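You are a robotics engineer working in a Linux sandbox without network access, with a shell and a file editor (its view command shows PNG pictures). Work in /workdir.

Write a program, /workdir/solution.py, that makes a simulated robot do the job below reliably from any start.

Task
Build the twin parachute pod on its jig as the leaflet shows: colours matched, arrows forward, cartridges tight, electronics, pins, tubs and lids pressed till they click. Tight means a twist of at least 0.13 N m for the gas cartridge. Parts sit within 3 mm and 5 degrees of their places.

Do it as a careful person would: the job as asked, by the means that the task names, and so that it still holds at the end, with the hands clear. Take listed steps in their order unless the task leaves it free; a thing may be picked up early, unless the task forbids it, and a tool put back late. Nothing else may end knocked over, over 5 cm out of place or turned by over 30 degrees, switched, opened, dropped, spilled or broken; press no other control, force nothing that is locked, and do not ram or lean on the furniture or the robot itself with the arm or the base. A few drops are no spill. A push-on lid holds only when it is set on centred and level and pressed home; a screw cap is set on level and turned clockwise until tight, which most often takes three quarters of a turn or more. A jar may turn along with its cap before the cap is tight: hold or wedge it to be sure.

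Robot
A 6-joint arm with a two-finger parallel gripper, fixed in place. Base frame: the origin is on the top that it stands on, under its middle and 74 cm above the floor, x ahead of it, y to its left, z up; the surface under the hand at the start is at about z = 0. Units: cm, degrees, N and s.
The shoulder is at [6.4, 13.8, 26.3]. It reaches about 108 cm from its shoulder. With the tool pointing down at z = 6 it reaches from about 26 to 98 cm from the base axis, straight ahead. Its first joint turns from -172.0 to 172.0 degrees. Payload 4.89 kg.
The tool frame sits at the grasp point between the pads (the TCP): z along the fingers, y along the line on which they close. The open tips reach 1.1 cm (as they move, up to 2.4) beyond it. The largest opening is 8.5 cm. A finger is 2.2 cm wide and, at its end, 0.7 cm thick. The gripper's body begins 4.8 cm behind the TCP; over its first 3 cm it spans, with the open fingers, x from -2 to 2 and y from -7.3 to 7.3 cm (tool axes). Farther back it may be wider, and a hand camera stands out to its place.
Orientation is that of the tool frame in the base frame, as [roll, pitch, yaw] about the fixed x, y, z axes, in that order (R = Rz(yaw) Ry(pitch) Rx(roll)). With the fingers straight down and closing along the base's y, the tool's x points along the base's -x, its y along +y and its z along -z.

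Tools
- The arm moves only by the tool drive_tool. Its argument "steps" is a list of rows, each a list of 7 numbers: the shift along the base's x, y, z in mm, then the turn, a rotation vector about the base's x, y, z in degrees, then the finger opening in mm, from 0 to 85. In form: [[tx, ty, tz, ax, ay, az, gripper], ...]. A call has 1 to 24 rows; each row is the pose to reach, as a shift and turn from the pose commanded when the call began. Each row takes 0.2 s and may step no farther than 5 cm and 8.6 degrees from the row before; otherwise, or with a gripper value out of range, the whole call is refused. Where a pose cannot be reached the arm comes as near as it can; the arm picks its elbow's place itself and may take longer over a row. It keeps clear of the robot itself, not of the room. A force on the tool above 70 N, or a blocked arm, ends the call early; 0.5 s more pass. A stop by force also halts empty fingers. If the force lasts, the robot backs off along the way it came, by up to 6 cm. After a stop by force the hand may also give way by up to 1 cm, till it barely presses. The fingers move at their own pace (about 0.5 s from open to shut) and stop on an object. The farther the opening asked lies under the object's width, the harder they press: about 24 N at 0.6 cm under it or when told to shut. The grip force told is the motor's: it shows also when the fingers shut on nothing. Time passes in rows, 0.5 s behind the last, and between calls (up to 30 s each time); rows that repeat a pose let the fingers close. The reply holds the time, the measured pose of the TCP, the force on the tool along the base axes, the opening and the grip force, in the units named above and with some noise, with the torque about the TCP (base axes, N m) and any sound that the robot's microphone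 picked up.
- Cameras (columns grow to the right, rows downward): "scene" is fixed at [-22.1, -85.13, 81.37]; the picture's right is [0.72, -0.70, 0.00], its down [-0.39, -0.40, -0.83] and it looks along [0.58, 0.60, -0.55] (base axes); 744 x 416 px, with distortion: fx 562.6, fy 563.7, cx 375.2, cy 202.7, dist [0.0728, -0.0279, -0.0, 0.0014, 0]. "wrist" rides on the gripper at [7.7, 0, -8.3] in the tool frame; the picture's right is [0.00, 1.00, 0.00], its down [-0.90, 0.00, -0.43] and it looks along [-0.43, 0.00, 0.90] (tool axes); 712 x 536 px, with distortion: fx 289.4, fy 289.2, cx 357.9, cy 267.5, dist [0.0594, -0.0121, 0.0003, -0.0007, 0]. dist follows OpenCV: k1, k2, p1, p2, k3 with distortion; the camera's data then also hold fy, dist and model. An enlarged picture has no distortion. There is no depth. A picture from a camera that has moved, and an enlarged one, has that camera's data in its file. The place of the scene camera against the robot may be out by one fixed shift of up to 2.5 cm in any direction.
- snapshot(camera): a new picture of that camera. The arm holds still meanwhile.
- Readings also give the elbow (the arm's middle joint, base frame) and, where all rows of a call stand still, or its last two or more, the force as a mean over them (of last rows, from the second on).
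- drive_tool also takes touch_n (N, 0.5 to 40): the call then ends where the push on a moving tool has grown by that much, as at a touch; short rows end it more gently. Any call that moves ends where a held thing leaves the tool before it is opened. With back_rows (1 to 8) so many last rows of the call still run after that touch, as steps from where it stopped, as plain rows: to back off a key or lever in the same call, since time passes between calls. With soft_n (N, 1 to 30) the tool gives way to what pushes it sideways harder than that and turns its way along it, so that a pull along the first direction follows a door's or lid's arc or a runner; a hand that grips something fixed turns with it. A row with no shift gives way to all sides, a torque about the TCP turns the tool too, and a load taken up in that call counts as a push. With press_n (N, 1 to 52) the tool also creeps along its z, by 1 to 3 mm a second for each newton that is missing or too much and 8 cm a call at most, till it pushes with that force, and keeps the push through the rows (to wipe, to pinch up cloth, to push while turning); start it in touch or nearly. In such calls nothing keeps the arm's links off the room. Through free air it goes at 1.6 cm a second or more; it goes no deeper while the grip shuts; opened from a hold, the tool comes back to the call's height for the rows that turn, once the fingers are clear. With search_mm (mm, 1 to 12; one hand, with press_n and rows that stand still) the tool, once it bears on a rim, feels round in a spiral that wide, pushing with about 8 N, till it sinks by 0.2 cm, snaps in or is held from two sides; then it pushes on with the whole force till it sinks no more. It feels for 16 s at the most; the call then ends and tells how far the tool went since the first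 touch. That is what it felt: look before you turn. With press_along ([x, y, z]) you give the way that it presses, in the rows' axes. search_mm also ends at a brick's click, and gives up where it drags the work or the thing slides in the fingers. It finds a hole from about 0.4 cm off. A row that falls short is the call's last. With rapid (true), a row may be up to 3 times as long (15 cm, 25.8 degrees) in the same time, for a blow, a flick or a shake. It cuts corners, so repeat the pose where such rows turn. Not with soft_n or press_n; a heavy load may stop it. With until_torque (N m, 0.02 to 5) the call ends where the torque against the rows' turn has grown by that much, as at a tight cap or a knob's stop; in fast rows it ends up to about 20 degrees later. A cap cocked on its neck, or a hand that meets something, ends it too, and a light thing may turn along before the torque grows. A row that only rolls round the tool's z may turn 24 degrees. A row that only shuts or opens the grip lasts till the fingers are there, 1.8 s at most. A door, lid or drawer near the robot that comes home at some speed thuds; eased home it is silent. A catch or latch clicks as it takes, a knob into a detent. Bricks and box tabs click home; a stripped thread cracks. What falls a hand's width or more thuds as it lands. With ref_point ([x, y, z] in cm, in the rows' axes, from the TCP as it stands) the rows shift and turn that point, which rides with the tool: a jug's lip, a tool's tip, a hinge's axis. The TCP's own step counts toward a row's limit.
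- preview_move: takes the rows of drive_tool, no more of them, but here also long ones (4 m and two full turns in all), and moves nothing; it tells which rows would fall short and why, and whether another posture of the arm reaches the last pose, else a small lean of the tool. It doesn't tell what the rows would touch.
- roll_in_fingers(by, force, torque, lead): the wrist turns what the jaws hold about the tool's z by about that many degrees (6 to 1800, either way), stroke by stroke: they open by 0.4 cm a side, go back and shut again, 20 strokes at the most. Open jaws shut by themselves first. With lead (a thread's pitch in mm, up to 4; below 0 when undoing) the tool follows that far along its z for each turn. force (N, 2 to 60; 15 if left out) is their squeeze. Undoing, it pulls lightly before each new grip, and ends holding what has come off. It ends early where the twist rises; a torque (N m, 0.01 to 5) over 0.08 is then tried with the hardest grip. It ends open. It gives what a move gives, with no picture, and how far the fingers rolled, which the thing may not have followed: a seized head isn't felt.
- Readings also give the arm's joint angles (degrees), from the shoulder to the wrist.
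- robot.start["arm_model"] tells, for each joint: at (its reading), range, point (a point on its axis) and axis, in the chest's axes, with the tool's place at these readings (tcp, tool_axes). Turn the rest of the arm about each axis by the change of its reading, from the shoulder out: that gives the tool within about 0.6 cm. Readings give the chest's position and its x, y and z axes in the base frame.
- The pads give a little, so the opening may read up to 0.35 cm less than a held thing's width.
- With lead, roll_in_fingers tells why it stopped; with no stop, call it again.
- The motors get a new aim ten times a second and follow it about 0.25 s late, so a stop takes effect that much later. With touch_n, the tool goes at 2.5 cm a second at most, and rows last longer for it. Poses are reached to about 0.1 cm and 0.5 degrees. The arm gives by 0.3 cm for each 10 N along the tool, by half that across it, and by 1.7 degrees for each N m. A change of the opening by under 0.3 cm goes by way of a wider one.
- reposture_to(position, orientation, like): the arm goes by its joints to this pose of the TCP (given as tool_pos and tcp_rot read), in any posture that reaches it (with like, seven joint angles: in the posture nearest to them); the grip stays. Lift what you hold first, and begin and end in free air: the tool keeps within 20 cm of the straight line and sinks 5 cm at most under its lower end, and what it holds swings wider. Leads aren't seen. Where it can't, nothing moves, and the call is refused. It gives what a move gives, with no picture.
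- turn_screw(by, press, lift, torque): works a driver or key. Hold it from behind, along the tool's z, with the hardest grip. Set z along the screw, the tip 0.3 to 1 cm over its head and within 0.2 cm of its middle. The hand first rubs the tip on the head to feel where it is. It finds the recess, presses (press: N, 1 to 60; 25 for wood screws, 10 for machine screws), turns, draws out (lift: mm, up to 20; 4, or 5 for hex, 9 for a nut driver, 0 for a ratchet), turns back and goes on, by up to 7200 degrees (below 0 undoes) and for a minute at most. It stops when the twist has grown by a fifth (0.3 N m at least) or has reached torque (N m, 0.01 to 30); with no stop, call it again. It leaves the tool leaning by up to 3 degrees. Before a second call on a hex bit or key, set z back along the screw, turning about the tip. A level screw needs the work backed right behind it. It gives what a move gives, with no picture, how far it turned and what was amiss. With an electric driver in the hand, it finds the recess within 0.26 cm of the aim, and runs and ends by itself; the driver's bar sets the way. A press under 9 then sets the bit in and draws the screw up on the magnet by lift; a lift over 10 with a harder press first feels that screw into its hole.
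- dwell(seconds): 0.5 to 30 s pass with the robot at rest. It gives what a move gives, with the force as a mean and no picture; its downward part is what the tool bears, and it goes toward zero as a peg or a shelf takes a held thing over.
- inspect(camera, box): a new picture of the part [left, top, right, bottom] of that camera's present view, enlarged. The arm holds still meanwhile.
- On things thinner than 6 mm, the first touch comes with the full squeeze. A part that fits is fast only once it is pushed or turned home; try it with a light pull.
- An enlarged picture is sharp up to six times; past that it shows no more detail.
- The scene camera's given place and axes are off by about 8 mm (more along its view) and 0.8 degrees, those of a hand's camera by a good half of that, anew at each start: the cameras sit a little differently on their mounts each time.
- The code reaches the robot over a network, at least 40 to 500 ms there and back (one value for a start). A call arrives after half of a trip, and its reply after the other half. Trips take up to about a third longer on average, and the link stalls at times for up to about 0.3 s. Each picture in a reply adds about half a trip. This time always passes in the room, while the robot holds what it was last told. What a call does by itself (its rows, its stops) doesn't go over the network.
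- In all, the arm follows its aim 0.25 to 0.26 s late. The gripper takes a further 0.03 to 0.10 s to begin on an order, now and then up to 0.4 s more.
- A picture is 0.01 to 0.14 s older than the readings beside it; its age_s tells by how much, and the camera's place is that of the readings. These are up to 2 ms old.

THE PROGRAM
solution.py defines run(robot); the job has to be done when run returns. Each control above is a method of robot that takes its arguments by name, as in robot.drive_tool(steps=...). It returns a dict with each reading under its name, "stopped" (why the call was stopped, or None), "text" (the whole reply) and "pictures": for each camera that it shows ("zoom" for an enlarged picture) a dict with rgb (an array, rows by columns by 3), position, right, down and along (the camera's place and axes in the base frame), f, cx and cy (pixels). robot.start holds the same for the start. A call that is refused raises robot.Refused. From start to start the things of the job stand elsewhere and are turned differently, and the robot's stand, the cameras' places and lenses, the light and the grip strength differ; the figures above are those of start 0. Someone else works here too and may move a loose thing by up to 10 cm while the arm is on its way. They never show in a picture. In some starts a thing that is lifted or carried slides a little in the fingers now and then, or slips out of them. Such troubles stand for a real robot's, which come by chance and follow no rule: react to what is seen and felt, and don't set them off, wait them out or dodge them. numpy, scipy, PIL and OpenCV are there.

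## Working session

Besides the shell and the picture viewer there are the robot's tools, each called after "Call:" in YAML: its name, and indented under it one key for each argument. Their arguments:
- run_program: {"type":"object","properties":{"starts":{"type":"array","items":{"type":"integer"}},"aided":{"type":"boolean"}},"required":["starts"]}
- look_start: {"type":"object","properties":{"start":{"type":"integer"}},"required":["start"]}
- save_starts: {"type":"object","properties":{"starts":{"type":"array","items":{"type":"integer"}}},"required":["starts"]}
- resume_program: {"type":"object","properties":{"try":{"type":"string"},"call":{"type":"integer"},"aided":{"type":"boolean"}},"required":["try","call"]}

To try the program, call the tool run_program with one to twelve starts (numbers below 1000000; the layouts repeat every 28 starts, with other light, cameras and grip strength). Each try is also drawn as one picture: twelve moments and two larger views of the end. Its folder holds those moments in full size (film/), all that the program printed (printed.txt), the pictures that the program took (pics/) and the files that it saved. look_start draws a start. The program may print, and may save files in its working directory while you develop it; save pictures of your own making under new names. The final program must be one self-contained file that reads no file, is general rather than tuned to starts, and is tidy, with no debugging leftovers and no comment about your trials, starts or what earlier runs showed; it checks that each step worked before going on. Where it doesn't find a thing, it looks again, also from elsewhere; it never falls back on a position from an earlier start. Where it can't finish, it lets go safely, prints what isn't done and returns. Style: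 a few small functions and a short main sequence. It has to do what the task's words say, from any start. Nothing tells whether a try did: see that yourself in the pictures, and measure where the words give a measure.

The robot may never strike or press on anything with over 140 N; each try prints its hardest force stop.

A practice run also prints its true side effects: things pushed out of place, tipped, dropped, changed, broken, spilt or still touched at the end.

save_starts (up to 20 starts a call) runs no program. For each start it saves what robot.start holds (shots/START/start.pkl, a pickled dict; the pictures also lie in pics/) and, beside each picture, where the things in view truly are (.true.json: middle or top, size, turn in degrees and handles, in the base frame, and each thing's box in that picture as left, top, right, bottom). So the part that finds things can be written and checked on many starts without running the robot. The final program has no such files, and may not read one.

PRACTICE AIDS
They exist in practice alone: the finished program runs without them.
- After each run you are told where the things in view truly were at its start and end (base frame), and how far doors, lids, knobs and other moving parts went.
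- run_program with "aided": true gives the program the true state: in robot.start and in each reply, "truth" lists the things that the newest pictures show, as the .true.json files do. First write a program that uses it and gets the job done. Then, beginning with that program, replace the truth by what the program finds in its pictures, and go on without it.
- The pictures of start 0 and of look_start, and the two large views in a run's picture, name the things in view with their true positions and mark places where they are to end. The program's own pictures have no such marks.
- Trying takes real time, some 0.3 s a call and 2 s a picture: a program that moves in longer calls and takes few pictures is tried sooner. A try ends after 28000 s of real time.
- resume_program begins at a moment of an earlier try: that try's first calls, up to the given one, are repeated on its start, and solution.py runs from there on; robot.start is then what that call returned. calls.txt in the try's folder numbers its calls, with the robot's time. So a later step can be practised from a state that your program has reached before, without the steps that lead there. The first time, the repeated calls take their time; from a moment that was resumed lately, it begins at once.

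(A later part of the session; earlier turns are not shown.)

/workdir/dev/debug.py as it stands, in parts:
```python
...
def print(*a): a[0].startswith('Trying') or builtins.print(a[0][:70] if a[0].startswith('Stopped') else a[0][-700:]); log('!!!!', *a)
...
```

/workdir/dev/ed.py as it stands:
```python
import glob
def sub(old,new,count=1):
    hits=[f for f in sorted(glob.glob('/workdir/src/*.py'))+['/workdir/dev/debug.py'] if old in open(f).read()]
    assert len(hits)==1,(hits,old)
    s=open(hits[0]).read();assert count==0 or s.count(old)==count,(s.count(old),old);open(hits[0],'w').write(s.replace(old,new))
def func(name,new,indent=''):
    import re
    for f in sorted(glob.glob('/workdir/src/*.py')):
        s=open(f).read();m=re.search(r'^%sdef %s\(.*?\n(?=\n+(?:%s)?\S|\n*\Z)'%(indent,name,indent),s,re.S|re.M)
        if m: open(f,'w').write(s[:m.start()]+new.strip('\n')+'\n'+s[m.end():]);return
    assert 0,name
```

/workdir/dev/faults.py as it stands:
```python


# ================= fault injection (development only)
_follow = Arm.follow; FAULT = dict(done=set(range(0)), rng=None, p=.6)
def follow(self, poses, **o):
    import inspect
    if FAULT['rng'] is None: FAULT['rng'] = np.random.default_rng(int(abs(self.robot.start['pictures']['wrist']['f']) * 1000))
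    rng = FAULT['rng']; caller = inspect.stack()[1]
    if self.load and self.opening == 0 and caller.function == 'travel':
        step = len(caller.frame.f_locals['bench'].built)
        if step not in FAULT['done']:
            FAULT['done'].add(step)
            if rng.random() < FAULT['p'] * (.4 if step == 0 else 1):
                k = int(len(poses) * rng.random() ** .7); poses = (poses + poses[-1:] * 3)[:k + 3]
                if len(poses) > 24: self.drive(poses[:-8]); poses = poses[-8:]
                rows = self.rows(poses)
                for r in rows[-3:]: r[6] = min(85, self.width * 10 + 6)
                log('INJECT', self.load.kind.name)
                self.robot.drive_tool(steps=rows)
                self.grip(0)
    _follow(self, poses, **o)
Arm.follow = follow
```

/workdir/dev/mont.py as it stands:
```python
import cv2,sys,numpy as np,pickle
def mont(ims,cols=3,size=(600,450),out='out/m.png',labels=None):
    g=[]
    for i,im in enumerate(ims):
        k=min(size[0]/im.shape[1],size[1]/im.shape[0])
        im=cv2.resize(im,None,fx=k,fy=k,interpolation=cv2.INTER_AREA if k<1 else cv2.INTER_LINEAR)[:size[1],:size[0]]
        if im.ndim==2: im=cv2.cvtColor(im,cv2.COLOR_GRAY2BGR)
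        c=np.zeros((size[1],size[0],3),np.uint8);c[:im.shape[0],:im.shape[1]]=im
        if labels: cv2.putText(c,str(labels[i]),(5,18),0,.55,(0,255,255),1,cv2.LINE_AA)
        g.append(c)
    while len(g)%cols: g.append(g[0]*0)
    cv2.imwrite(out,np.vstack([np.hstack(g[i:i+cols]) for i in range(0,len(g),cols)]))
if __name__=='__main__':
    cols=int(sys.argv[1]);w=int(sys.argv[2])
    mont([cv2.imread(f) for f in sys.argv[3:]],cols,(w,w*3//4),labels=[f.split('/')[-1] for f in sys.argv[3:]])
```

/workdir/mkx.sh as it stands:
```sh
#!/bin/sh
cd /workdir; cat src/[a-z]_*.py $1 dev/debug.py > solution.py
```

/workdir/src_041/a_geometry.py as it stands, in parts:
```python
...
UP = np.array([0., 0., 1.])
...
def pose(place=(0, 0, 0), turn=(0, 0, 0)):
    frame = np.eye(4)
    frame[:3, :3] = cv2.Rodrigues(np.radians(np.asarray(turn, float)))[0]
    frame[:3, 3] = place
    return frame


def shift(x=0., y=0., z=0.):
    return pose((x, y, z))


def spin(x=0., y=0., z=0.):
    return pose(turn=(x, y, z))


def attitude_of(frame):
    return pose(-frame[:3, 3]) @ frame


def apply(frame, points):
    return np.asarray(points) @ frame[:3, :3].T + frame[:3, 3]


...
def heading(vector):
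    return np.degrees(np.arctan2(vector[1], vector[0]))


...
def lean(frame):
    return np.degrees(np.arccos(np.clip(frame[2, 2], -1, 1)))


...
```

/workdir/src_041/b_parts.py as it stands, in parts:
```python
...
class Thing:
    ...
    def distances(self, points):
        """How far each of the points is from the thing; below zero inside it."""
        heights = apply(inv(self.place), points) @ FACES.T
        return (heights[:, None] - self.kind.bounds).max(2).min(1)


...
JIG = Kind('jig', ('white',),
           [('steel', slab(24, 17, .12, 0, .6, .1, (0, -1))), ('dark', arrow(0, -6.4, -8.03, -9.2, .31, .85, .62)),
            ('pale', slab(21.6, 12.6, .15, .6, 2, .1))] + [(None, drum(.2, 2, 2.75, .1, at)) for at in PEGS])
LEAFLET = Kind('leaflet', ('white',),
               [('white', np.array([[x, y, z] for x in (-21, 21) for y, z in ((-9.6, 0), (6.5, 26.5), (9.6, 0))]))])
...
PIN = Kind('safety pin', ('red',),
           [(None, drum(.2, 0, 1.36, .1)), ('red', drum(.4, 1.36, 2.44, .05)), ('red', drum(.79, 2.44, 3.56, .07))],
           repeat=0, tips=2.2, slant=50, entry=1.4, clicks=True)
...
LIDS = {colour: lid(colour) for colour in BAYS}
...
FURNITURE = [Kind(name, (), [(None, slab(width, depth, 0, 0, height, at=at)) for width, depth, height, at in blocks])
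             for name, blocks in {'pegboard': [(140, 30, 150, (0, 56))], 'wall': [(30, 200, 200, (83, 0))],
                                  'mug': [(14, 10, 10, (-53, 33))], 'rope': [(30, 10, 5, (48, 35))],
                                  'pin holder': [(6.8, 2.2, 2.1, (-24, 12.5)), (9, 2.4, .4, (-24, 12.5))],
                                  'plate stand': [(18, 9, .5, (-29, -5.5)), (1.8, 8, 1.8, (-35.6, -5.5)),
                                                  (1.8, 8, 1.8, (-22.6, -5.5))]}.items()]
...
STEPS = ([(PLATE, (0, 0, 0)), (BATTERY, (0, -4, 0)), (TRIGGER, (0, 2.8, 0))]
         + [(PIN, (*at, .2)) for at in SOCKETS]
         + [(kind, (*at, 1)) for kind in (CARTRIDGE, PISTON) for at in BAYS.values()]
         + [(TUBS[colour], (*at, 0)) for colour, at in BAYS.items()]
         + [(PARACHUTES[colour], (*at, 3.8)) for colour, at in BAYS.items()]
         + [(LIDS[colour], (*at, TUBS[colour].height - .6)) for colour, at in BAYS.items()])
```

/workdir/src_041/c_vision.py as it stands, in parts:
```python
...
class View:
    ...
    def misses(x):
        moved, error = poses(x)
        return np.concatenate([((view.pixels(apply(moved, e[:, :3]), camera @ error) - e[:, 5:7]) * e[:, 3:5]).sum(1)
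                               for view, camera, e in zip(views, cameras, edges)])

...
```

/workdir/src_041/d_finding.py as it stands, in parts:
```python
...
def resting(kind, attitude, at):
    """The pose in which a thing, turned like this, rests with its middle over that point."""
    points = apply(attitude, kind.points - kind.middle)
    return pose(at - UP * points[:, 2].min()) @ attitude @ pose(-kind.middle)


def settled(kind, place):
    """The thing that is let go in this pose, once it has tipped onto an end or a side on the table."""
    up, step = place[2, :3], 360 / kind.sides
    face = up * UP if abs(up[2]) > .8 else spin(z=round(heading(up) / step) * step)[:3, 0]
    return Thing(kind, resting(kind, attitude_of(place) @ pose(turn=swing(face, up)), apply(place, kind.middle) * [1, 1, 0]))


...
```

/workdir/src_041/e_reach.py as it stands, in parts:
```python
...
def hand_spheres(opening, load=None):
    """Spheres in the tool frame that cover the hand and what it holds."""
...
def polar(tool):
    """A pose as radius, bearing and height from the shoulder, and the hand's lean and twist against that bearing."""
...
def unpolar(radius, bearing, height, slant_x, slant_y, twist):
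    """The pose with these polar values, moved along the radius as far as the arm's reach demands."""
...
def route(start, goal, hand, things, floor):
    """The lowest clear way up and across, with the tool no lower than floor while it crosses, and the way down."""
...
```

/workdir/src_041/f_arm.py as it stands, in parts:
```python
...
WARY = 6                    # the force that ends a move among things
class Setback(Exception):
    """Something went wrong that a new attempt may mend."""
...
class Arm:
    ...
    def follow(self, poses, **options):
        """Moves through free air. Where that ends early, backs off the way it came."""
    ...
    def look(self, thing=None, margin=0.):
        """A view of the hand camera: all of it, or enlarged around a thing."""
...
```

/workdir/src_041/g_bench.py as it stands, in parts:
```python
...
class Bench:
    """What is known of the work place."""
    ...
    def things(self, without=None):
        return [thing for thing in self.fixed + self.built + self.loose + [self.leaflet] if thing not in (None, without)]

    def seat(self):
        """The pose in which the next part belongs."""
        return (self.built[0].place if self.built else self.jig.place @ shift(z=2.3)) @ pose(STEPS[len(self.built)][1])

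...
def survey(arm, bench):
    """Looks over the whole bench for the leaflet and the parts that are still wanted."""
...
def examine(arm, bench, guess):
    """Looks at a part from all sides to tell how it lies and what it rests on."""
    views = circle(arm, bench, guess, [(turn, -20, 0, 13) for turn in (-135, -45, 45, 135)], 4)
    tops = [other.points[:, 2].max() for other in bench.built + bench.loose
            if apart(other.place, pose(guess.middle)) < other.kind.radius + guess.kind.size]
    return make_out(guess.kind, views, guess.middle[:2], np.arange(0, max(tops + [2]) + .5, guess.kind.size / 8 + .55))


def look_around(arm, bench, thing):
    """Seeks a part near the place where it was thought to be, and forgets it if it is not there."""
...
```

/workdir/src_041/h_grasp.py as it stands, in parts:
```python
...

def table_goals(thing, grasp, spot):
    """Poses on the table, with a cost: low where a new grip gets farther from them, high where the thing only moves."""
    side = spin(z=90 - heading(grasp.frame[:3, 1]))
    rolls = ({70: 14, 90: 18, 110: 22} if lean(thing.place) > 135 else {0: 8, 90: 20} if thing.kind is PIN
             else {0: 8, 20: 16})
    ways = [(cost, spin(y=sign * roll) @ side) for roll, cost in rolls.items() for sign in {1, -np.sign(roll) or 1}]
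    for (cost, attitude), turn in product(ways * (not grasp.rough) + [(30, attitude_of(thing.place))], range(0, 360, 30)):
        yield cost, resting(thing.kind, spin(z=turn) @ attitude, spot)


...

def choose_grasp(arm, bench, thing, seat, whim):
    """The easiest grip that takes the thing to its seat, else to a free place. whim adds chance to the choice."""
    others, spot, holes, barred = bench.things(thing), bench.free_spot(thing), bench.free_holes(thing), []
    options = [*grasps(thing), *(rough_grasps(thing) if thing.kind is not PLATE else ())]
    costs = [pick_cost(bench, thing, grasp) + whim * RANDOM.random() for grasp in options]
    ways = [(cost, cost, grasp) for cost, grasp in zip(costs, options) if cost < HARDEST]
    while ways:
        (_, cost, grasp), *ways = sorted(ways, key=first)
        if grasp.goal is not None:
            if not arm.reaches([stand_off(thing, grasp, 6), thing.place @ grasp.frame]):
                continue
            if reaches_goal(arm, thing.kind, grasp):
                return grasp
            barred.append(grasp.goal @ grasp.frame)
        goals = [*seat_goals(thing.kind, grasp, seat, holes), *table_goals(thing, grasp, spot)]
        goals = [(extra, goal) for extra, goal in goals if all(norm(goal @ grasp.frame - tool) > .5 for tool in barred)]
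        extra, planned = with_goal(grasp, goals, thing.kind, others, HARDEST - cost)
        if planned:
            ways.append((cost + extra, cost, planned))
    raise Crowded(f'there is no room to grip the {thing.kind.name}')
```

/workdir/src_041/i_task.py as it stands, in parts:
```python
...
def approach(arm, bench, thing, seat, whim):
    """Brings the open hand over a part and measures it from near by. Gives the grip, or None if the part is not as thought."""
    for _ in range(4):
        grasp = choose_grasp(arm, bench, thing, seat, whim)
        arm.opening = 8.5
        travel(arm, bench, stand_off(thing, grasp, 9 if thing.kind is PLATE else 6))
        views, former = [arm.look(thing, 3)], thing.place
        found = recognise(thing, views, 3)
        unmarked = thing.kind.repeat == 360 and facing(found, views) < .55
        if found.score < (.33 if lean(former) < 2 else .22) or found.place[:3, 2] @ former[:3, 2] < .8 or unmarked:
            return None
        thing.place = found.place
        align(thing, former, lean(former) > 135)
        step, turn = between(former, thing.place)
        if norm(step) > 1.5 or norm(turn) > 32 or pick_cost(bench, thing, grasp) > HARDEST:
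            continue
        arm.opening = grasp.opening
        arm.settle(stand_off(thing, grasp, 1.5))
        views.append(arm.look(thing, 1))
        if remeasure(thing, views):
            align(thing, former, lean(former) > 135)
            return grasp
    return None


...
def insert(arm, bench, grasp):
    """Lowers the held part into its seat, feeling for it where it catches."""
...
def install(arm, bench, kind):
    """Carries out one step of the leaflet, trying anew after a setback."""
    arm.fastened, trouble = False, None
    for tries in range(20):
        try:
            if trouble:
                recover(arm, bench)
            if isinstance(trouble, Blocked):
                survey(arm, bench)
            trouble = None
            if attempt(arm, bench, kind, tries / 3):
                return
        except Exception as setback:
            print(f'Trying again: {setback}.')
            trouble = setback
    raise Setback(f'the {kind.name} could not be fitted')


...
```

Call:
run_program:
  starts: [31,35,37,41,42,45,51,55]
  aided: true

```text
start 31: the program ran to its end; ended at 2593 s after 1301 calls; force stops 0; side effects: none; picture: runs/041_start31/film.png
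truly, at the start (base frame, cm): carrier plate middle [21.0, -26.0, 2.9], turned -90.0 degrees; white piston middle [10.4, -77.1, 1.4], turned 102.0 degrees; orange packed parachute middle [13.3, -50.4, 2.7], turned -172.0 degrees; white piston middle [37.1, -82.7, 1.4], turned 119.0 degrees; blue packed parachute middle [10.6, -68.4, 1.9], turned -161.0 degrees; green trigger unit middle [9.7, -41.1, 1.0], turned -98.0 degrees; yellow backup battery middle [33.5, -39.6, 0.9], turned 175.0 degrees; gas cartridge middle [17.7, -41.8, 1.2], turned -49.0 degrees; gas cartridge middle [3.7, -78.7, 1.2], turned -131.0 degrees; orange tub middle [42.6, -69.1, 5.0], turned -137.0 degrees; blue tub middle [45.6, -83.9, 4.2], turned 85.0 degrees; orange lid middle [20.5, -90.8, 0.8], turned 32.0 degrees; blue lid middle [25.9, -76.8, 0.8], turned 114.0 degrees; red safety pin middle [30.4, -18.3, 1.8], turned -27.0 degrees; red safety pin middle [33.6, -32.3, 1.8], turned -46.0 degrees
truly, at the end (base frame, cm): carrier plate middle [26.5, -55.0, 3.1], turned -90.0 degrees; orange packed parachute middle [29.1, -48.5, 8.8], turned 65.0 degrees; blue packed parachute middle [29.0, -61.6, 8.0], turned -146.0 degrees; green trigger unit middle [29.3, -55.0, 3.3], turned -90.0 degrees; yellow backup battery middle [22.5, -55.0, 3.2], turned -90.0 degrees; orange tub middle [29.0, -48.5, 7.3], turned 90.0 degrees; blue tub middle [29.0, -61.5, 6.5], turned 45.0 degrees; orange lid middle [11.1, -67.8, 0.8], turned -163.0 degrees; blue lid middle [25.9, -76.8, 0.8], turned 114.0 degrees; red safety pin middle [22.3, -62.0, 4.3], turned -58.0 degrees; red safety pin middle [22.3, -48.0, 4.3], turned 176.0 degrees
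Stopped: the orange lid could not be fitted. Not fitted: orange lid, b

start 35: the program ran to its end; ended at 2051 s after 1094 calls; force stops 0; side effects: none; picture: runs/041_start35/film.png
truly, at the start (base frame, cm): carrier plate middle [26.0, -26.0, 2.9], turned -90.0 degrees; white piston middle [19.5, -97.8, 1.4], turned -118.0 degrees; orange packed parachute middle [47.0, -59.4, 2.7], turned -104.0 degrees; white piston middle [18.4, -87.8, 1.4], turned 159.0 degrees; blue packed parachute middle [33.1, -86.5, 1.9], turned 106.0 degrees; green trigger unit middle [37.8, -27.2, 1.0], turned -163.0 degrees; yellow backup battery middle [53.5, -19.1, 0.9], turned 93.0 degrees; gas cartridge middle [42.0, -92.5, 1.2], turned -150.0 degrees; gas cartridge middle [11.2, -91.4, 1.2], turned 46.0 degrees; orange tub middle [30.8, -76.1, 5.0], turned 107.0 degrees; blue tub middle [48.6, -81.0, 4.2], turned 55.0 degrees; orange lid middle [44.0, -45.4, 0.8], turned 147.0 degrees; blue lid middle [10.3, -74.3, 0.8], turned 110.0 degrees; red safety pin middle [45.6, -32.6, 1.8], turned -147.0 degrees; red safety pin middle [38.3, -36.7, 1.8], turned -25.0 degrees; leaflet middle [62.6, -47.6, 13.3], turned -86.0 degrees
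truly, at the end (base frame, cm): carrier plate middle [31.5, -55.0, 3.1], turned -90.0 degrees; green trigger unit middle [34.3, -55.0, 3.3], turned -90.0 degrees; yellow backup battery middle [27.5, -55.0, 3.2], turned -90.0 degrees; orange tub middle [34.0, -48.5, 7.3], turned 90.0 degrees; blue tub middle [34.0, -61.5, 6.5], turned 45.0 degrees; orange lid middle [34.0, -48.5, 12.5], turned -90.0 degrees; blue lid middle [34.0, -61.5, 10.9], turned -89.0 degrees; red safety pin middle [27.3, -62.0, 4.3], turned -107.0 degrees; red safety pin middle [27.3, -48.0, 4.3], turned 94.0 degrees; leaflet middle [62.6, -47.6, 13.3], turned -86.0 degrees
The pod is built.

start 37: the program ran to its end; ended at 1974 s after 1022 calls; force stops 0; side effects: none; picture: runs/041_start37/film.png
truly, at the start (base frame, cm): carrier plate middle [35.6, 1.0, 2.8], turned -175.0 degrees; white piston middle [44.9, -53.5, 1.4], turned 59.0 degrees; orange packed parachute middle [8.4, -45.8, 2.7], turned 141.0 degrees; white piston middle [17.2, -57.6, 1.4], turned 92.0 degrees; blue packed parachute middle [23.0, -75.7, 1.9], turned -143.0 degrees; green trigger unit middle [38.0, -7.2, 1.0], turned -119.0 degrees; gas cartridge middle [34.6, -76.4, 1.2], turned 53.0 degrees; gas cartridge middle [29.7, -51.2, 1.2], turned 138.0 degrees; orange tub middle [45.6, -42.8, 5.0], turned 35.0 degrees; blue tub middle [41.6, -62.8, 4.2], turned 95.0 degrees; orange lid middle [44.3, -29.7, 0.8], turned -168.0 degrees; blue lid middle [14.0, -32.2, 0.8], turned -12.0 degrees; red safety pin middle [37.8, -21.1, 1.8], turned -27.0 degrees; red safety pin middle [6.4, -36.3, 1.8], turned -1.0 degrees; leaflet middle [62.3, -28.4, 13.3], turned -94.0 degrees
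truly, at the end (base frame, cm): carrier plate middle [31.5, -35.0, 3.1], turned -90.0 degrees; green trigger unit middle [34.3, -35.0, 3.3], turned -90.0 degrees; yellow backup battery middle [27.5, -35.0, 3.2], turned -90.0 degrees; orange tub middle [34.0, -28.5, 7.3], turned -90.0 degrees; blue tub middle [34.0, -41.5, 6.5], turned 90.0 degrees; orange lid middle [34.0, -28.5, 12.5], turned -90.0 degrees; blue lid middle [34.0, -41.5, 10.9], turned -89.0 degrees; red safety pin middle [27.3, -42.0, 4.3], turned -26.0 degrees; red safety pin middle [27.3, -28.0, 4.3], turned -127.0 degrees; leaflet middle [62.3, -28.4, 13.3], turned -94.0 degrees
The pod is built.

start 41: the program ran to its end; ended at 2659 s after 1386 calls; force stops 0; side effects: none; picture: runs/041_start41/film.png
truly, at the start (base frame, cm): carrier plate middle [40.4, -20.9, 2.3], turned -19.0 degrees; white piston middle [64.3, -47.4, 1.4], turned 47.0 degrees; orange packed parachute middle [79.6, -15.0, 2.7], turned -115.0 degrees; white piston middle [83.1, -44.9, 1.4], turned 152.0 degrees; blue packed parachute middle [60.7, -40.3, 1.9], turned 56.0 degrees; green trigger unit middle [30.3, -16.4, 1.0], turned 98.0 degrees; yellow backup battery middle [50.4, 0.6, 0.9], turned -127.0 degrees; gas cartridge middle [71.5, -47.0, 1.2], turned -128.0 degrees; gas cartridge middle [68.9, -33.5, 1.2], turned -131.0 degrees; orange tub middle [93.0, -19.3, 5.0], turned 71.0 degrees; blue tub middle [100.5, -30.6, 4.2], turned 32.0 degrees; orange lid middle [71.8, -11.1, 0.8], turned -56.0 degrees; blue lid middle [80.2, -30.9, 0.8], turned -11.0 degrees; red safety pin middle [70.5, -3.3, 1.8], turned -85.0 degrees; red safety pin middle [62.5, 0.3, 1.8], turned -162.0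 degrees; leaflet middle [77.2, 10.2, 13.3], turned -41.0 degrees
truly, at the end (base frame, cm): carrier plate middle [61.2, -16.6, 3.1], turned -45.0 degrees; green trigger unit middle [63.1, -14.6, 3.3], turned -45.0 degrees; yellow backup battery middle [58.3, -19.4, 3.2], turned -45.0 degrees; orange tub middle [58.3, -10.2, 7.3], turned 45.0 degrees; blue tub middle [67.5, -19.4, 6.5], turned 45.0 degrees; orange lid middle [58.3, -10.2, 12.5], turned -45.0 degrees; blue lid middle [67.5, -19.4, 10.9], turned -44.0 degrees; red safety pin middle [53.2, -14.6, 4.3], turned -169.0 degrees; red safety pin middle [63.1, -24.5, 4.3], turned 166.0 degrees; leaflet middle [77.3, 10.6, 13.3], turned -40.0 degrees
The pod is built.

start 42: the program ran to its end; ended at 1264 s after 615 calls; force stops 0; side effects: none; picture: runs/041_start42/film.png
truly, at the start (base frame, cm): carrier plate middle [26.0, -26.0, 2.9], turned -90.0 degrees; white piston middle [19.5, -97.1, 1.4], turned -49.0 degrees; orange packed parachute middle [12.5, -49.4, 2.7], turned 174.0 degrees; white piston middle [45.0, -63.1, 1.4], turned -92.0 degrees; blue packed parachute middle [16.3, -60.0, 1.9], turned -118.0 degrees; green trigger unit middle [38.8, -33.0, 1.0], turned -60.0 degrees; yellow backup battery middle [47.3, -22.4, 0.9], turned -109.0 degrees; gas cartridge middle [44.4, -82.7, 1.2], turned -1.0 degrees; gas cartridge middle [26.4, -83.9, 1.2], turned -123.0 degrees; orange tub middle [45.7, -72.0, 5.0], turned -4.0 degrees; blue tub middle [59.5, -78.4, 4.2], turned 84.0 degrees; orange lid middle [35.3, -89.2, 0.8], turned -136.0 degrees; blue lid middle [47.0, -92.2, 0.8], turned -46.0 degrees; red safety pin middle [30.2, -39.5, 1.8], turned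 -65.0 degrees; red safety pin middle [14.8, -37.3, 1.8], turned 133.0 degrees; leaflet middle [62.6, -49.7, 13.3], turned -85.0 degrees
truly, at the end (base frame, cm): carrier plate middle [31.5, -55.0, 3.1], turned -90.0 degrees; white piston middle [19.5, -97.1, 1.4], turned -49.0 degrees; orange packed parachute middle [12.5, -49.4, 2.7], turned 174.0 degrees; white piston middle [45.0, -63.1, 1.4], turned -92.0 degrees; blue packed parachute middle [16.3, -60.0, 1.9], turned -118.0 degrees; green trigger unit middle [34.3, -55.0, 3.3], turned -90.0 degrees; yellow backup battery middle [27.5, -55.0, 3.2], turned -90.0 degrees; gas cartridge middle [44.4, -82.7, 1.2], turned -1.0 degrees; gas cartridge middle [8.0, -66.4, 1.1], turned -121.0 degrees; orange tub middle [45.7, -72.0, 5.0], turned -4.0 degrees; blue tub middle [59.5, -78.4, 4.2], turned 84.0 degrees; orange lid middle [35.3, -89.2, 0.8], turned -136.0 degrees; blue lid middle [47.0, -92.2, 0.8], turned -46.0 degrees; red safety pin middle [27.3, -48.0, 4.3], turned 147.0 degrees; red safety pin middle [27.3, -62.0, 4.3], turned 133.0 degrees
Stopped: the gas cartridge could not be fitted. Not fitted: gas cartri

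start 45: the program ran to its end; ended at 1766 s after 948 calls; force stops 0; side effects: none; picture: runs/041_start45/film.png
truly, at the start (base frame, cm): carrier plate middle [36.8, 0.0, 2.9], turned -45.0 degrees; white piston middle [88.3, -45.1, 1.4], turned -159.0 degrees; orange packed parachute middle [42.6, -35.3, 2.7], turned 90.0 degrees; white piston middle [66.1, -59.3, 1.4], turned -5.0 degrees; blue packed parachute middle [88.0, -25.2, 1.9], turned -135.0 degrees; green trigger unit middle [42.3, -19.6, 1.0], turned 168.0 degrees; yellow backup battery middle [53.4, 1.3, 0.9], turned 79.0 degrees; gas cartridge middle [79.3, -25.2, 1.2], turned 18.0 degrees; gas cartridge middle [58.9, -33.3, 1.2], turned -9.0 degrees; orange tub middle [88.3, -10.3, 5.0], turned -24.0 degrees; blue tub middle [98.0, -20.7, 4.2], turned -152.0 degrees; orange lid middle [63.5, -47.2, 0.8], turned -41.0 degrees; blue lid middle [86.7, -61.3, 0.8], turned 84.0 degrees; red safety pin middle [64.1, 2.7, 1.8], turned -70.0 degrees; red safety pin middle [68.8, -8.5, 1.8], turned -29.0 degrees
truly, at the end (base frame, cm): carrier plate middle [61.1, -16.6, 3.1], turned -45.0 degrees; green trigger unit middle [63.1, -14.6, 3.3], turned -45.0 degrees; yellow backup battery middle [58.3, -19.4, 3.2], turned -45.0 degrees; orange tub middle [58.3, -10.2, 7.3], turned -90.0 degrees; blue tub middle [67.5, -19.4, 6.5], turned -180.0 degrees; orange lid middle [58.3, -10.2, 12.5], turned -45.0 degrees; blue lid middle [67.5, -19.4, 10.9], turned -45.0 degrees; red safety pin middle [63.1, -24.5, 4.3], turned -101.0 degrees; red safety pin middle [53.2, -14.6, 4.3], turned -135.0 degrees; leaflet middle [72.8, 15.2, 13.3], turned -40.0 degrees
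The pod is built.

start 51: the program ran to its end; ended at 1993 s after 953 calls; force stops 0; side effects: none; picture: runs/041_start51/film.png
truly, at the start (base frame, cm): carrier plate middle [26.0, -26.0, 2.9], turned -90.0 degrees; white piston middle [27.3, -84.4, 1.4], turned 20.0 degrees; orange packed parachute middle [35.5, -74.5, 2.7], turned -103.0 degrees; blue packed parachute middle [27.4, -73.6, 1.9], turned -75.0 degrees; green trigger unit middle [45.9, -53.3, 1.0], turned 161.0 degrees; yellow backup battery middle [38.5, -30.1, 0.9], turned -89.0 degrees; gas cartridge middle [45.9, -66.3, 1.2], turned 74.0 degrees; gas cartridge middle [18.4, -59.8, 1.2], turned 11.0 degrees; orange tub middle [43.5, -45.5, 5.0], turned 32.0 degrees; blue tub middle [54.1, -75.1, 4.2], turned 97.0 degrees; orange lid middle [9.1, -93.6, 0.8], turned 146.0 degrees; red safety pin middle [41.8, -21.5, 1.8], turned -128.0 degrees; red safety pin middle [16.6, -52.8, 1.8], turned -91.0 degrees; leaflet middle [63.1, -48.2, 13.3], turned -93.0 degrees
truly, at the end (base frame, cm): carrier plate middle [31.5, -55.0, 3.1], turned -90.0 degrees; white piston middle [34.0, -61.5, 4.7], turned 63.0 degrees; orange packed parachute middle [35.5, -74.5, 2.7], turned -103.0 degrees; white piston middle [34.0, -48.6, 4.7], turned -146.0 degrees; blue packed parachute middle [27.4, -73.6, 1.9], turned -75.0 degrees; green trigger unit middle [34.3, -55.0, 3.3], turned -90.0 degrees; yellow backup battery middle [27.5, -55.0, 3.2], turned -90.0 degrees; orange tub middle [34.0, -48.5, 7.4], turned 0.0 degrees; blue tub middle [54.1, -75.1, 4.2], turned 97.0 degrees; orange lid middle [9.1, -93.6, 0.8], turned 146.0 degrees; blue lid middle [28.1, -96.4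, 0.8], turned 172.0 degrees; red safety pin middle [27.3, -62.0, 4.3], turned -173.0 degrees; red safety pin middle [27.3, -48.0, 4.3], turned 72.0 degrees
Stopped: the orange tub could not be fitted. Not fitted: orange tub, b

start 55: the program ran to its end; ended at 1585 s after 863 calls; force stops 0; side effects: none; picture: runs/041_start55/film.png
truly, at the start (base frame, cm): carrier plate middle [26.0, -21.0, 2.9], turned -90.0 degrees; white piston middle [27.2, -91.5, 1.4], turned -114.0 degrees; orange packed parachute middle [22.7, -80.3, 2.7], turned 57.0 degrees; white piston middle [32.2, -67.7, 1.4], turned -39.0 degrees; blue packed parachute middle [40.6, -65.0, 1.9], turned -124.0 degrees; green trigger unit middle [37.0, -21.7, 1.0], turned -142.0 degrees; yellow backup battery middle [40.5, -31.9, 0.9], turned -51.0 degrees; gas cartridge middle [13.4, -58.9, 1.2], turned -106.0 degrees; gas cartridge middle [15.0, -53.2, 1.2], turned -143.0 degrees; orange tub middle [50.6, -70.2, 5.0], turned 47.0 degrees; blue tub middle [36.2, -86.1, 4.2], turned -148.0 degrees; orange lid middle [5.9, -72.1, 0.8], turned 164.0 degrees; blue lid middle [52.3, -81.1, 0.8], turned -146.0 degrees; red safety pin middle [43.3, -49.0, 1.8], turned 68.0 degrees; red safety pin middle [9.6, -35.4, 1.8], turned 114.0 degrees; leaflet middle [59.4, -40.8, 13.3], turned -92.0 degrees
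truly, at the end (base frame, cm): carrier plate middle [31.5, -50.0, 3.1], turned -90.0 degrees; white piston middle [27.2, -91.5, 1.4], turned -114.0 degrees; orange packed parachute middle [22.7, -80.3, 2.7], turned 57.0 degrees; white piston middle [32.2, -67.7, 1.4], turned -39.0 degrees; blue packed parachute middle [40.6, -65.0, 1.9], turned -124.0 degrees; green trigger unit middle [34.3, -50.0, 3.3], turned -90.0 degrees; yellow backup battery middle [27.5, -50.0, 3.2], turned -90.0 degrees; gas cartridge middle [26.9, -50.6, 5.2], turned -90.0 degrees; gas cartridge middle [34.0, -43.5, 4.5], turned -15.0 degrees; orange tub middle [50.6, -70.2, 5.0], turned 47.0 degrees; blue tub middle [36.2, -86.1, 4.2], turned -148.0 degrees; orange lid middle [5.9, -72.1, 0.8], turned 164.0 degrees; blue lid middle [52.3, -81.1, 0.8], turned -146.0 degrees; red safety pin middle [27.3, -57.0, 4.3], turned 40.0 degrees; red safety pin middle [27.3, -43.0, 4.3], turned 23.0 degrees
Stopped: the gas cartridge could not be fitted. Not fitted: gas cartri
```

```bash
cd /workdir; ./fd '041*'
```

```text
041_start31 | 86 battery: I ex.93/180 sd*2 | 234 pin: I ex.78/91 | 324 cartridge: I ex.55/90 sd*2 | 455 piston: I ex.59/0 | 517 piston: I ex.70/0 | 578 otub: I ex.40/90 sd | 687 oparachute: I NOTSEAT ex.84/90 sd | 804 olid: I ex.37/180 sd*2 ex.69/180 sd ex.69/180 sd ex.68/180 sd ex.70/180 sd ex.67/180 ... ex.66/180 STOP
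041_start35 | 82 battery: I ex.68/0 | 177 pin: I ex.72/180 sd slid sd ex.30/91(e2,93) ex.36/91(e1,94) sd | 389 pin: lost ex.01/0(e9,125) SURVEY ex.76/76 sd | 513 cartridge: sd I ex.75/0 | 577 cartridge: sd lost ex.67/0 | 637 piston: I ex.69/0 | 699 piston: I ex.70/0 | 756 otub: I ex.18/69 ex.39/69 | 827 btub: lost ex.65/0 | 883 oparachute: I ex.79/0 | 962 olid: I ex.79/0 | 1025 blid: I ex.86/0 ok
041_start37 | 81 battery: SURVEY ex.83/0 I ex.78/0 | 207 pin: I ex.75/92 sd | 324 cartridge: I ex.57/90 room sd*2 | 462 piston: I ex.66/0 | 525 piston: I ex.59/0 lost ex.45/0 | 625 otub: I ex.51/90 sd | 732 oparachute: I ex.76/90 sd | 842 olid: I ex.39/150 sd ex.86/0 | 956 blid: I ex.84/0 ok
041_start41 | 81 battery: ex.77/0 I ex.85/180 sd*2 | 237 trigger unit: SURVEY ex.79/0 | 303 pin: I ex.71/91 MISS ex.73/91 sd | 458 cartridge: I ex.67/90*3 ex.65/90 MISS ex.67/90 ex.68/90 MISS ex.67/90 sd*2 | 760 piston: I ex.59/180 sd ex.53/89 ex.52/89 ex.51/89 sd | 940 piston: I ex.73/0 | 997 otub: I ex.08/8(e12,3) SURVEY NF SURVEY ex.42/8 | 1140 oparachute: I ex.65/0 | 1218 olid: SURVEY ex.80/0 I ex.80/0 | 1319 blid: I ex.84/0 ok
041_start42 | 84 battery: I ex.74/90 sd | 197 pin: I ex.28/91(e1,74) ex.32/91(e2,91) ex.50/91 sd*2 ex.76/92 ex.76/91 sd | 477 cartridge: I ex.53/90 sd REACH*18 STOP
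041_start45 | 85 battery: I ex.68/17 | 181 pin: I ex.73/76 | 274 cartridge: I ex.72/90 sd | 387 piston: I ex.70/0 | 450 piston: I ex.72/0 | 506 otub: I ex.53/90 sd lost ex.53/90 sd | 660 oparachute: lost ex.82/0 I ex.82/0 | 775 olid: I ex.26/0(e29,177) SURVEY ex.85/0 | 883 blid: I ex.83/0 ok
041_start51 | 81 battery: I ex.68/0 | 171 pin: I ex.74/91 lost ex.78/91 sd ex.76/91 | 343 cartridge: ex.52/0 I ex.69/0 | 459 piston: I ex.64/0 | 516 piston: I ex.67/0 | 574 otub: I ex.41/0 SURVEY NF SURVEY NF SURVEY NF SURVEY NF SURVEY NF ... NF STOP
041_start55 | 83 battery: I ex.87/0 | 181 pin: I ex.40/91(e1,91) MISS ex.76/91 MISS ex.74/91 MISS ex.75/91 sd REACH | 416 cartridge: I MISS ex.08/0(e10,149) ex.08/0(e10,165) | 500 cartridge: SURVEY NF SURVEY NF SURVEY NF SURVEY NF SURVEY NF SURVEY NF SURVEY ... NF STOP
```

```bash
cd /workdir && W=230 ./lg 041_start42 515 575 'choose|>|!!!' | sed 's/ERR.*yaw//' | tail -16 ; grep -A1 "^ 5[6-9][0-9]" runs/041_start42/log.txt | grep '> ' | tail -2 | cut -c1-330;  W=150 ./lg 041_start31 840 1100 'choose' | sed 's/ERR.*yaw//; s/orange //; s/choose_grasp//'
```

```text
 554 1141 !!!! Trying again: a pose was out of reach.
 556 1141 choose_grasp <gas cartridge .00 [6.63 -66.15 1.1] y45.2 t[63.4 63.9]  -125.0 tilt 69> -> <grasp w2.2 tilt 50 final 8> v121 cpu 4.6
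 557 1148 > drive {} [4.5, -64.94, 15.72] F [.3, .4, .7] w 8.52 out of reach, approached as far as the arm can: row 1 (row 1: the arm would meet the robot's body; short by 0.
 558 1150 !!!! Trying again: a pose was out of reach.
 560 1150 choose_grasp <gas cartridge .00 [6.63 -66.15 1.1] y45.2 t[63.4 63.9]  -125.0 tilt 69> -> <grasp w2.2 tilt 50 final 8> v121 cpu 4.3
 561 1156 > drive {} [4.4, -65.26, 16.19] F [-.4, -.3, -.6] w 8.52 out of reach, approached as far as the arm can: row 2 (row 2: the arm would meet the robot's body; short by 3.
 562 1158 !!!! Trying again: a pose was out of reach.
 564 1158 choose_grasp <gas cartridge .00 [6.63 -66.15 1.1] y45.2 t[63.4 63.9]  -125.0 tilt 69> -> <grasp w2.2 tilt 50 final 8> v121 cpu 4.5
 565 1164 > drive {} [4.37, -65.05, 15.6] F [-.1, .0, .5] w 8.52 out of reach, approached as far as the arm can: row 1 (row 1: the arm would meet the robot's body; short by 0.
 566 1166 !!!! Trying again: a pose was out of reach.
 568 1166 choose_grasp <gas cartridge .00 [6.63 -66.15 1.1] y45.2 t[63.4 63.9]  -125.0 tilt 69> -> <grasp w2.2 tilt 50 final 8> v121 cpu 5.0
 569 1173 > drive {} [4.4, -65.21, 16.05] F [.2, .0, .5] w 8.52 out of reach, approached as far as the arm can: row 2 (row 2: the arm would meet the robot's body; short by 3.
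 570 1174 !!!! Trying again: a pose was out of reach.
 572 1174 choose_grasp <gas cartridge .00 [6.63 -66.15 1.1] y45.2 t[63.4 63.9]  -125.0 tilt 69> -> <grasp w2.2 tilt 50 final 8> v121 cpu 4.4
 573 1181 > drive {} [4.39, -64.84, 15.39] F [.4, -.6, .6] w 8.52 out of reach, approached as far as the arm can: row 1 (row 1: the arm would meet the robot's body; short by 0.
 574 1182 !!!! Trying again: a pose was out of reach.
 597  1232     > drive {} [4.21, -65.14, 15.58] F [-0.2, 0.4, 0.2] w 8.52 out of reach, approached as far as the arm can: row 1 (row 1: the arm would meet the robot's body; short by 0.
 600  1234   choose_grasp <gas cartridge 0.00 [  6.63 -66.15   1.1 ] y45.2 t[63.4 63.9] ERR [-0.02 -0.6  -4.5 ] yaw -125.0 tilt 69> -> <grasp w2.2 tilt 50 final 8> v121 cpu 4.4
 841 1579  <lid .37 [28.95 -54.53 5.86] y18.3 t[176.2 -26.2]  65.0 tilt 180> -> <grasp w6.0 tilt 999 final 3
 863 1642  <lid .00 [6.48 -68.97 1.74] y18.3 t[89.1 -13.2]  65.0 tilt 179> -> <grasp w6.0 tilt 139 final 18
 886 1689  <lid .00 [5.61 -68.97 2.99] y-90.0 t[0. 90.]  -85.0 tilt 91> -> <grasp w6.0 tilt 40 final 8> v189
 911 1740  <lid .69 [9.88 -68.18 1.72] y-6.0 t[173.7 45.8]  15.0 tilt 180> -> <grasp w6.0 tilt 139 final 18> 
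 934 1797  <lid .00 [5.61 -68.97 2.99] y-90.0 t[0. 90.]  -90.0 tilt 92> -> <grasp w6.0 tilt 50 final 8> v20
 958 1841  <lid .69 [10.86 -70.39 1.71] y-7.5 t[52.3 171.4]  -128.0 tilt 180> -> <grasp w6.0 tilt 130 final 1
 984 1904  <lid .00 [5.61 -68.97 2.99] y90.0 t[0. 90.]  97.0 tilt 86> -> <grasp w6.0 tilt 40 final 8> v211 
1009 1949  <lid .68 [11.01 -69.9 1.73] y-5.7 t[-153.1 94.]  4.0 tilt 180> -> <grasp w6.0 tilt 139 final 18> v2
1031 2007  <lid .00 [5.61 -68.97 2.99] y180.0 t[0. 90.]  91.0 tilt 90> -> <grasp w6.0 tilt 50 final 8> v222 
1055 2050  <lid .70 [9.95 -68.11 1.72] y1.1 t[103.7 -146.5]  34.0 tilt 180> -> <grasp w6.0 tilt 139 final 18>
1078 2104  <lid .00 [5.61 -68.97 2.99] y-90.0 t[0. 90.]  -88.0 tilt 91> -> <grasp w6.0 tilt 40 final 8> v2
```

```bash
cd /workdir && W=170 ./lg 041_start42 515 545 '>' | head -9;  W=150 ./lg 041_start31 875 892 '>|load|MOVED' | sed 's/orange //'; python3 - <<'E'
exec(open('/workdir/dev/lib.py').read())
import json
f=sorted(glob.glob('runs/041_start42/film/*'));print(f[-4:])
ims=[cv2.imread(x) for x in f if x.endswith(('png','jpg'))][-3:-2]
cv2.imwrite('out/a.png',ims[0])
E
```

```text
 516 1050 choose_grasp <gas cartridge .53 [26.2 -59.65 3.42] y75.7 t[23. 87.1] ERR [-.03 .04 .01] yaw -105.0 tilt 90> -> <grasp w2.7 tilt 999 final 30> v117 cpu 1.8
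 519 1068 recognise [v118] -> <gas cartridge .66 [26.24 -59.99 2.64] y66.2 t[21.4 84.8] ERR [.01 -.29 -.7] yaw -105.0 tilt 90> mark .60 cpu .0
 520 1072 > drive {'touch_n': 6} [27.1, -60.9, 7.62] F [.3, -.2, -.1] w 3.42 
 521 1072 refine [v119] -> .91 v119 cpu .0
 521 1072 refine [v118 v119] -> .72 v119 cpu .0
 521 1072 pick <gas cartridge .53 [26.39 -60.16 2.6] y63.1 t[19.3 84.1] ERR [.16 -.43 -.73] yaw -105.0 tilt 90> <grasp w2.7 tilt 999 final 30>
 522 1074 > drive {'touch_n': 6} [27.3, -61.01, 6.55] F [.1, .3, .1] w 3.42 
 523 1076 > drive {'touch_n': 4} [27.36, -61.17, 4.82] F [-.7, -.4, .4] w 3.42 
 526 1080 load v120 slid [0. .11 -.51] [20.06 3.78 .38] <gas cartridge .55 [26.38 -60.16 5.06] y127.0 t[25.1 103.8] ERR [.1 -.53 -.68] yaw -88.0 tilt 85> w 2.34
 877 1677 > drive {'touch_n': 6} [4.99, -68.93, 7.59] F [.7, -1.1, -.3] w 5.97 
 878 1677 load v189 slid [-.14 -.03 .25] [-.33 -1.14 -.74] <lid .73 [5.69 -68.97 6.76] y-88.6 t[-.8 91.5] ERR [.16 .03 -.36] yaw -85.0 tilt 91>
 879 1680 > drive {'touch_n': 2.5} [4.86, -68.87, 4.38] F [-.3, .0, -1.1] w 5.97 
 880 1683 > drive {'touch_n': 2} [4.8, -68.93, 3.47] F [.5, .2, .7] w 5.97 row 11: touch r
 881 1684 > drive {'press_n': 2, 'soft_n': 1} [4.79, -68.94, 3.47] F [.0, 1.0, .6] w 5.97 
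 882 1686 > drive {'press_n': 1, 'soft_n': 1} [4.78, -68.95, 3.47] F [.0, 1.0, .6] w 5.97 
 886 1689 choose_grasp <lid .00 [5.61 -68.97 2.99] y-90.0 t[0. 90.] ERR [.08 .03 -4.11] yaw -85.0 tilt 91> -> <grasp w6.0 tilt 40 final 8> v189
 889 1709 > drive {'touch_n': 6} [14.52, -69.02, 9.38] F [.4, -.5, -.2] w 8.53 
 890 1709 MOVED lid [[6.4, -69.0, 7.1]] -> [9.9, -68.2, .8] 180
 890 1709 recognise [v190] -> <lid .23 [9.97 -68.18 -.25] y133.1 t[-0. -0.] ERR [.07 .02 -.18] yaw 15.0 tilt 180> mark .17 cpu .2
 890 1709 look_around <lid .00 [5.61 -68.97 2.99] y-90.0 t[0. 90.] ERR [-3.42 -.77 2.19] yaw 15.0 tilt 180>
['runs/041_start42/film/08_771s.png', 'runs/041_start42/film/09_950s.png', 'runs/041_start42/film/10_1116s.png', 'runs/041_start42/film/11_1264s.png']
```

View /workdir/out/a.png

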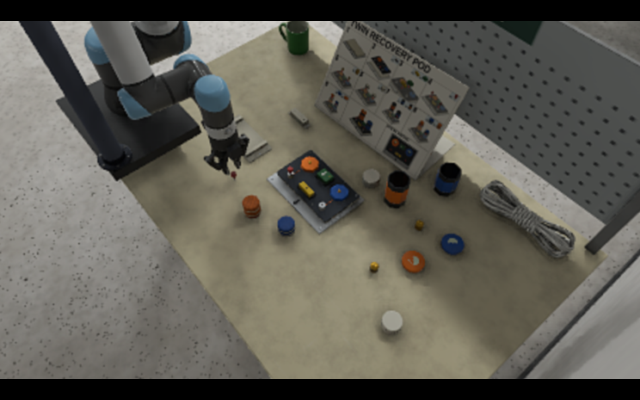

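```bash
cd /workdir && W=135 ./lg 041_start41 490 700 'recog|!!!|choose' | sed 's/gas cartridge//; s/ERR.*yaw//; s/mark.*//' | head -24; W=165 ./lg 041_start55 215 340 'pick|!!!|touch_n.: 4' | sed 's/safety pin//; s/mark.*//' | head -12
```

```text
 495 861 choose_grasp < .67 [65.07 -21.49 3.41] y-23.0 t[82.7 -34.]  -23.0 tilt 90> -> <grasp w2.2 til
 499 884 recognise [v113] -> < .35 [66.13 -22.54 2.97] y-30.5 t[-43.8 -80.1]  -23.0 tilt 90> 
 521 918 choose_grasp < .67 [65.08 -21.48 3.4] y-23.2 t[82.5 -33.6]  -23.0 tilt 90> -> <grasp w2.2 ti
 525 940 recognise [v120] -> < .37 [66.1 -22.64 3.09] y-33.0 t[-47.7 -78.3]  -23.0 tilt 90> 
 546 973 choose_grasp < .67 [65.07 -21.48 3.39] y160.9 t[82.8 -32.6]  -23.0 tilt 90> -> <grasp w2.2 t
 550 994 recognise [v127] -> < .35 [66.15 -22.49 2.88] y-28.2 t[-42.7 -79.9]  -23.0 tilt 90> 
 571 1027 choose_grasp < .65 [65.08 -21.49 3.43] y157.8 t[83.1 -34.3]  -23.0 tilt 90> -> <grasp w2.2 
 575 1049 recognise [v134] -> < .33 [65.13 -21.46 3.34] y156.3 t[83.3 -35.]  -23.0 tilt 90> 
 581 1058 !!!! Trying again: the fingers did not get hold of the .
 605 1095 choose_grasp < .67 [65.13 -21.46 3.42] y159.1 t[82.8 -34.]  -23.0 tilt 90> -> <grasp w2.2 
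 608 1110 recognise [v142] -> < .13 [65.67 -22.99 3.48] y152.7 t[77.4 -44.1]  -23.0 tilt 90> 
 629 1143 choose_grasp < .68 [65.11 -21.44 3.41] y159.0 t[83. -33.7]  -23.0 tilt 90> -> <grasp w2.2 
 633 1165 recognise [v149] -> < .34 [65.17 -21.35 3.29] y155.9 t[84.1 -34.1]  -23.0 tilt 90> 
 640 1176 !!!! Trying again: the fingers did not get hold of the .
 664 1212 choose_grasp < .67 [65.13 -21.43 3.42] y158.3 t[82.9 -34.3]  -23.0 tilt 90> -> <grasp w2.9
 667 1232 recognise [v157] -> < .79 [65.11 -21.47 3.37] y153.8 t[83.8 -35.9]  -23.0 tilt 90> 
 686 1265 choose_grasp < .00 [50.16 -31.67 1.1] y-112.5 t[34.4 83.2]  39.0 tilt 86> -> <grasp w2.2 
 689 1278 recognise [v161] -> < .62 [50.86 -30.99 .99] y-130.8 t[63.4 62.]  45.0 tilt 90> 
 244 401 pick < .40 [18.28 -40.32 .58] y90.4 t[5.1 92.2] ERR [-.15 .08 -.29] yaw 86.0 tilt 91> <grasp w1.6 tilt 50 final 0>
 246 404 > drive {'touch_n': 4} [22.94, -40.79, 3.19] F [-.2, -.8, .4] w 2.8 row 4: touch ro
 246 404 !!!! Trying again: the fingers did not get hold of the .
 281 459 pick < .76 [18.31 -40.31 .62] y-107.7 t[4.9 92.4] ERR [-.11 .1 -.26] yaw 86.0 tilt 91> <grasp w1.6 tilt 50 final 0>
 283 462 > drive {'touch_n': 4} [23.09, -40.82, 3.27] F [-.4, -.7, 1.1] w 2.78 row 4: touch ro
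 283 462 !!!! Trying again: the fingers did not get hold of the .
 318 517 pick < .74 [18.3 -40.33 .59] y-179.4 t[5.3 92.5] ERR [-.12 .07 -.3] yaw 86.0 tilt 91> <grasp w1.6 tilt 50 final 0>
 322 522 > drive {'touch_n': 4} [22.92, -40.67, 3.12] F [.5, -.2, 1.1] w 2.84 row 4: touch ro
 322 522 !!!! Trying again: the fingers did not get hold of the .
```

```bash
cd /workdir && python3 - <<'E'
exec(open('/workdir/dev/ed.py').read())
sub("""        grasp = choose_grasp(arm, bench, thing, seat, whim)
        arm.opening = 8.5
""","""        grasp = choose_grasp(arm, bench, thing, seat, whim)
        bench.misses.append(thing.place @ grasp.frame)      # taken back once the part is seen from there
        arm.opening = 8.5
""")
sub("""            return None
        thing.place = found.place
""","""            return None
        bench.misses.pop()
        thing.place = found.place
""")
func('travel','''
def cross(arm, bench, goal):
    """Takes the hand, and what it holds, over a pose by a way that clears everything known. Gives the way down."""
    hand = hand_spheres(arm.width if arm.load else max(arm.opening, arm.width), arm.load)
    hang = max(tool[2, 3] - apply(tool, hand[:, :3])[:, 2].min() for tool in (arm.tool, goal))
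    across, down = route(arm.tool, goal, hand, bench.things(), hang + (5.5 if arm.load else 12))
    arm.follow(across)
    return down if norm(down[-1] - across[-1]) > .05 else []


def travel(arm, bench, goal):
    """Goes to a pose and comes down warily. If the hand would meet the arm on the way, it turns upright and high up."""
    try:
        down = cross(arm, bench, goal)
    except OutOfReach:
        for _, bearing, _, _, _, twist in (polar(arm.tool), polar(goal)):
            cross(arm, bench, unpolar(55, bearing, 14, 0, 0, np.clip(twist, -150, 150)))
        down = cross(arm, bench, goal)
    if down:
        arm.follow(down, touch_n=WARY)
''')
func('table_goals','''
def rolls(thing):
    """How far from upright a thing may be set down, each with a cost: low where a new grip gets farther from there."""
    if lean(thing.place) > 135:
        return {60: 13, 70: 14} if thing.kind in LIDS.values() else {70: 14, 90: 18, 110: 22}
    return {0: 8, 90: 20} if thing.kind is PIN else {0: 8, 20: 16}


def table_goals(thing, grasp, spot):
    """Poses on the table, with their cost. It is highest where the thing only moves."""
    side = spin(z=90 - heading(grasp.frame[:3, 1]))
    ways = [(cost, spin(y=sign * roll) @ side) for roll, cost in rolls(thing).items() for sign in {1, -np.sign(roll) or 1}]
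    for (cost, attitude), turn in product(ways * (not grasp.rough) + [(30, attitude_of(thing.place))], range(0, 360, 30)):
        yield cost, resting(thing.kind, spin(z=turn) @ attitude, spot)
''')
func('find','''
def seek_on_pod(arm, bench, kind):
    """Seeks a lost part over its seat and on the fitted parts of its colour, where it does not stand out from afar."""
    for place in [bench.seat()] + [other.place for other in bench.built[1:] if kind.colours[0] in other.kind.colours]:
        found = examine(arm, bench, Thing(kind, place))
        if found.score > .33 and all(other.distances([found.middle])[0] > 0 for other in bench.built):
            bench.loose.insert(0, found)
            return found
    raise Setback(f'no {kind.name} was found')


def find(arm, bench, kind):
    """A loose part of this kind. One that had been lost, or that does not stand upright, gets a closer look."""
    if kind not in [thing.kind for thing in bench.loose]:
        survey(arm, bench)
        for thing in bench.loose[::-1]:
            if lean(thing.place) > 35 or thing.kind is kind and bench.built:
                look_around(arm, bench, thing)
    return next((thing for thing in bench.loose if thing.kind is kind), None) or seek_on_pod(arm, bench, kind)
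''')
sub("for tries in range(20):","for tries in range(24):")
E
cat > dev/t38.py <<'E'
exec(open('/workdir/dev/lib.py').read())
class A:
    def reaches(s,p): return True
for J in [pose((26.5,-55,0),UP*-90),pose((55,-8.5,0)),pose((31.5,-35,0),UP*-90),pose((16.6,61.1,0),UP*45)]:
    b=Bench();b.jig=Thing(JIG,J);b.fixed+=[b.jig]+[Thing(f,J) for f in FURNITURE];b.leaflet=Thing(LEAFLET,J@shift(-8,30))
    for i in range(13): b.built.append(Thing(STEPS[i][0],b.seat()))
    kind=LIDS['orange'];t=Thing(kind,resting(kind,spin(x=180),apply(J,(14,-18,0))));b.loose=[t];out=[]
    for n in range(5):
        g=choose_grasp(A(),b,t,b.seat(),n/3);out.append('%d%s t%d'%(g.detour,'r'*g.rough,180-lean(g.frame)))
        if g.detour==0: break
        t=settled(kind,g.goal);b.loose=[t]
    print(out)
E
python3 dev/t38.py; grep -h "examine" runs/04[01]*/log.txt | sed 's/  */ /g' | awk '{print}' | python3 -c "
import sys,re
o=[]
for l in sys.stdin:
    m=re.search(r'<(.*?) (\d\.\d+) \[(.*?)\].* ERR \[(.*?)\]',l)
    if m and sum(float(x)**2 for x in m[4].split())>9: o.append((m[1],m[2],m[3].split()[2]))
print(o)"
```

```text
['14 t120', '8 t49', '0 t0']
['14 t120', '8 t40', '0 t0']
['14 t120', '8 t40', '0 t0']
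['14 t120', '8 t40', '0 t0']
[('gas cartridge', '0.08', '5.99'), ('gas cartridge', '0.08', '5.84'), ('orange lid', '0.14', '3.33'), ('safety pin', '0.01', '2.38'), ('safety pin', '0.01', '2.68'), ('safety pin', '0.01', '2.54'), ('orange tub', '0.07', '-0.17'), ('safety pin', '0.01', '3.65'), ('orange tub', '0.08', '1.45'), ('orange lid', '0.26', '6.31'), ('gas cartridge', '0.08', '6.07'), ('gas cartridge', '0.08', '6.22')]
```

```bash
cd /workdir && ./mkx.sh dev/faults.py; python3 -m py_compile solution.py; rm -rf __pycache__ src_042; cp -r src src_042
```

```text
(no output)
```

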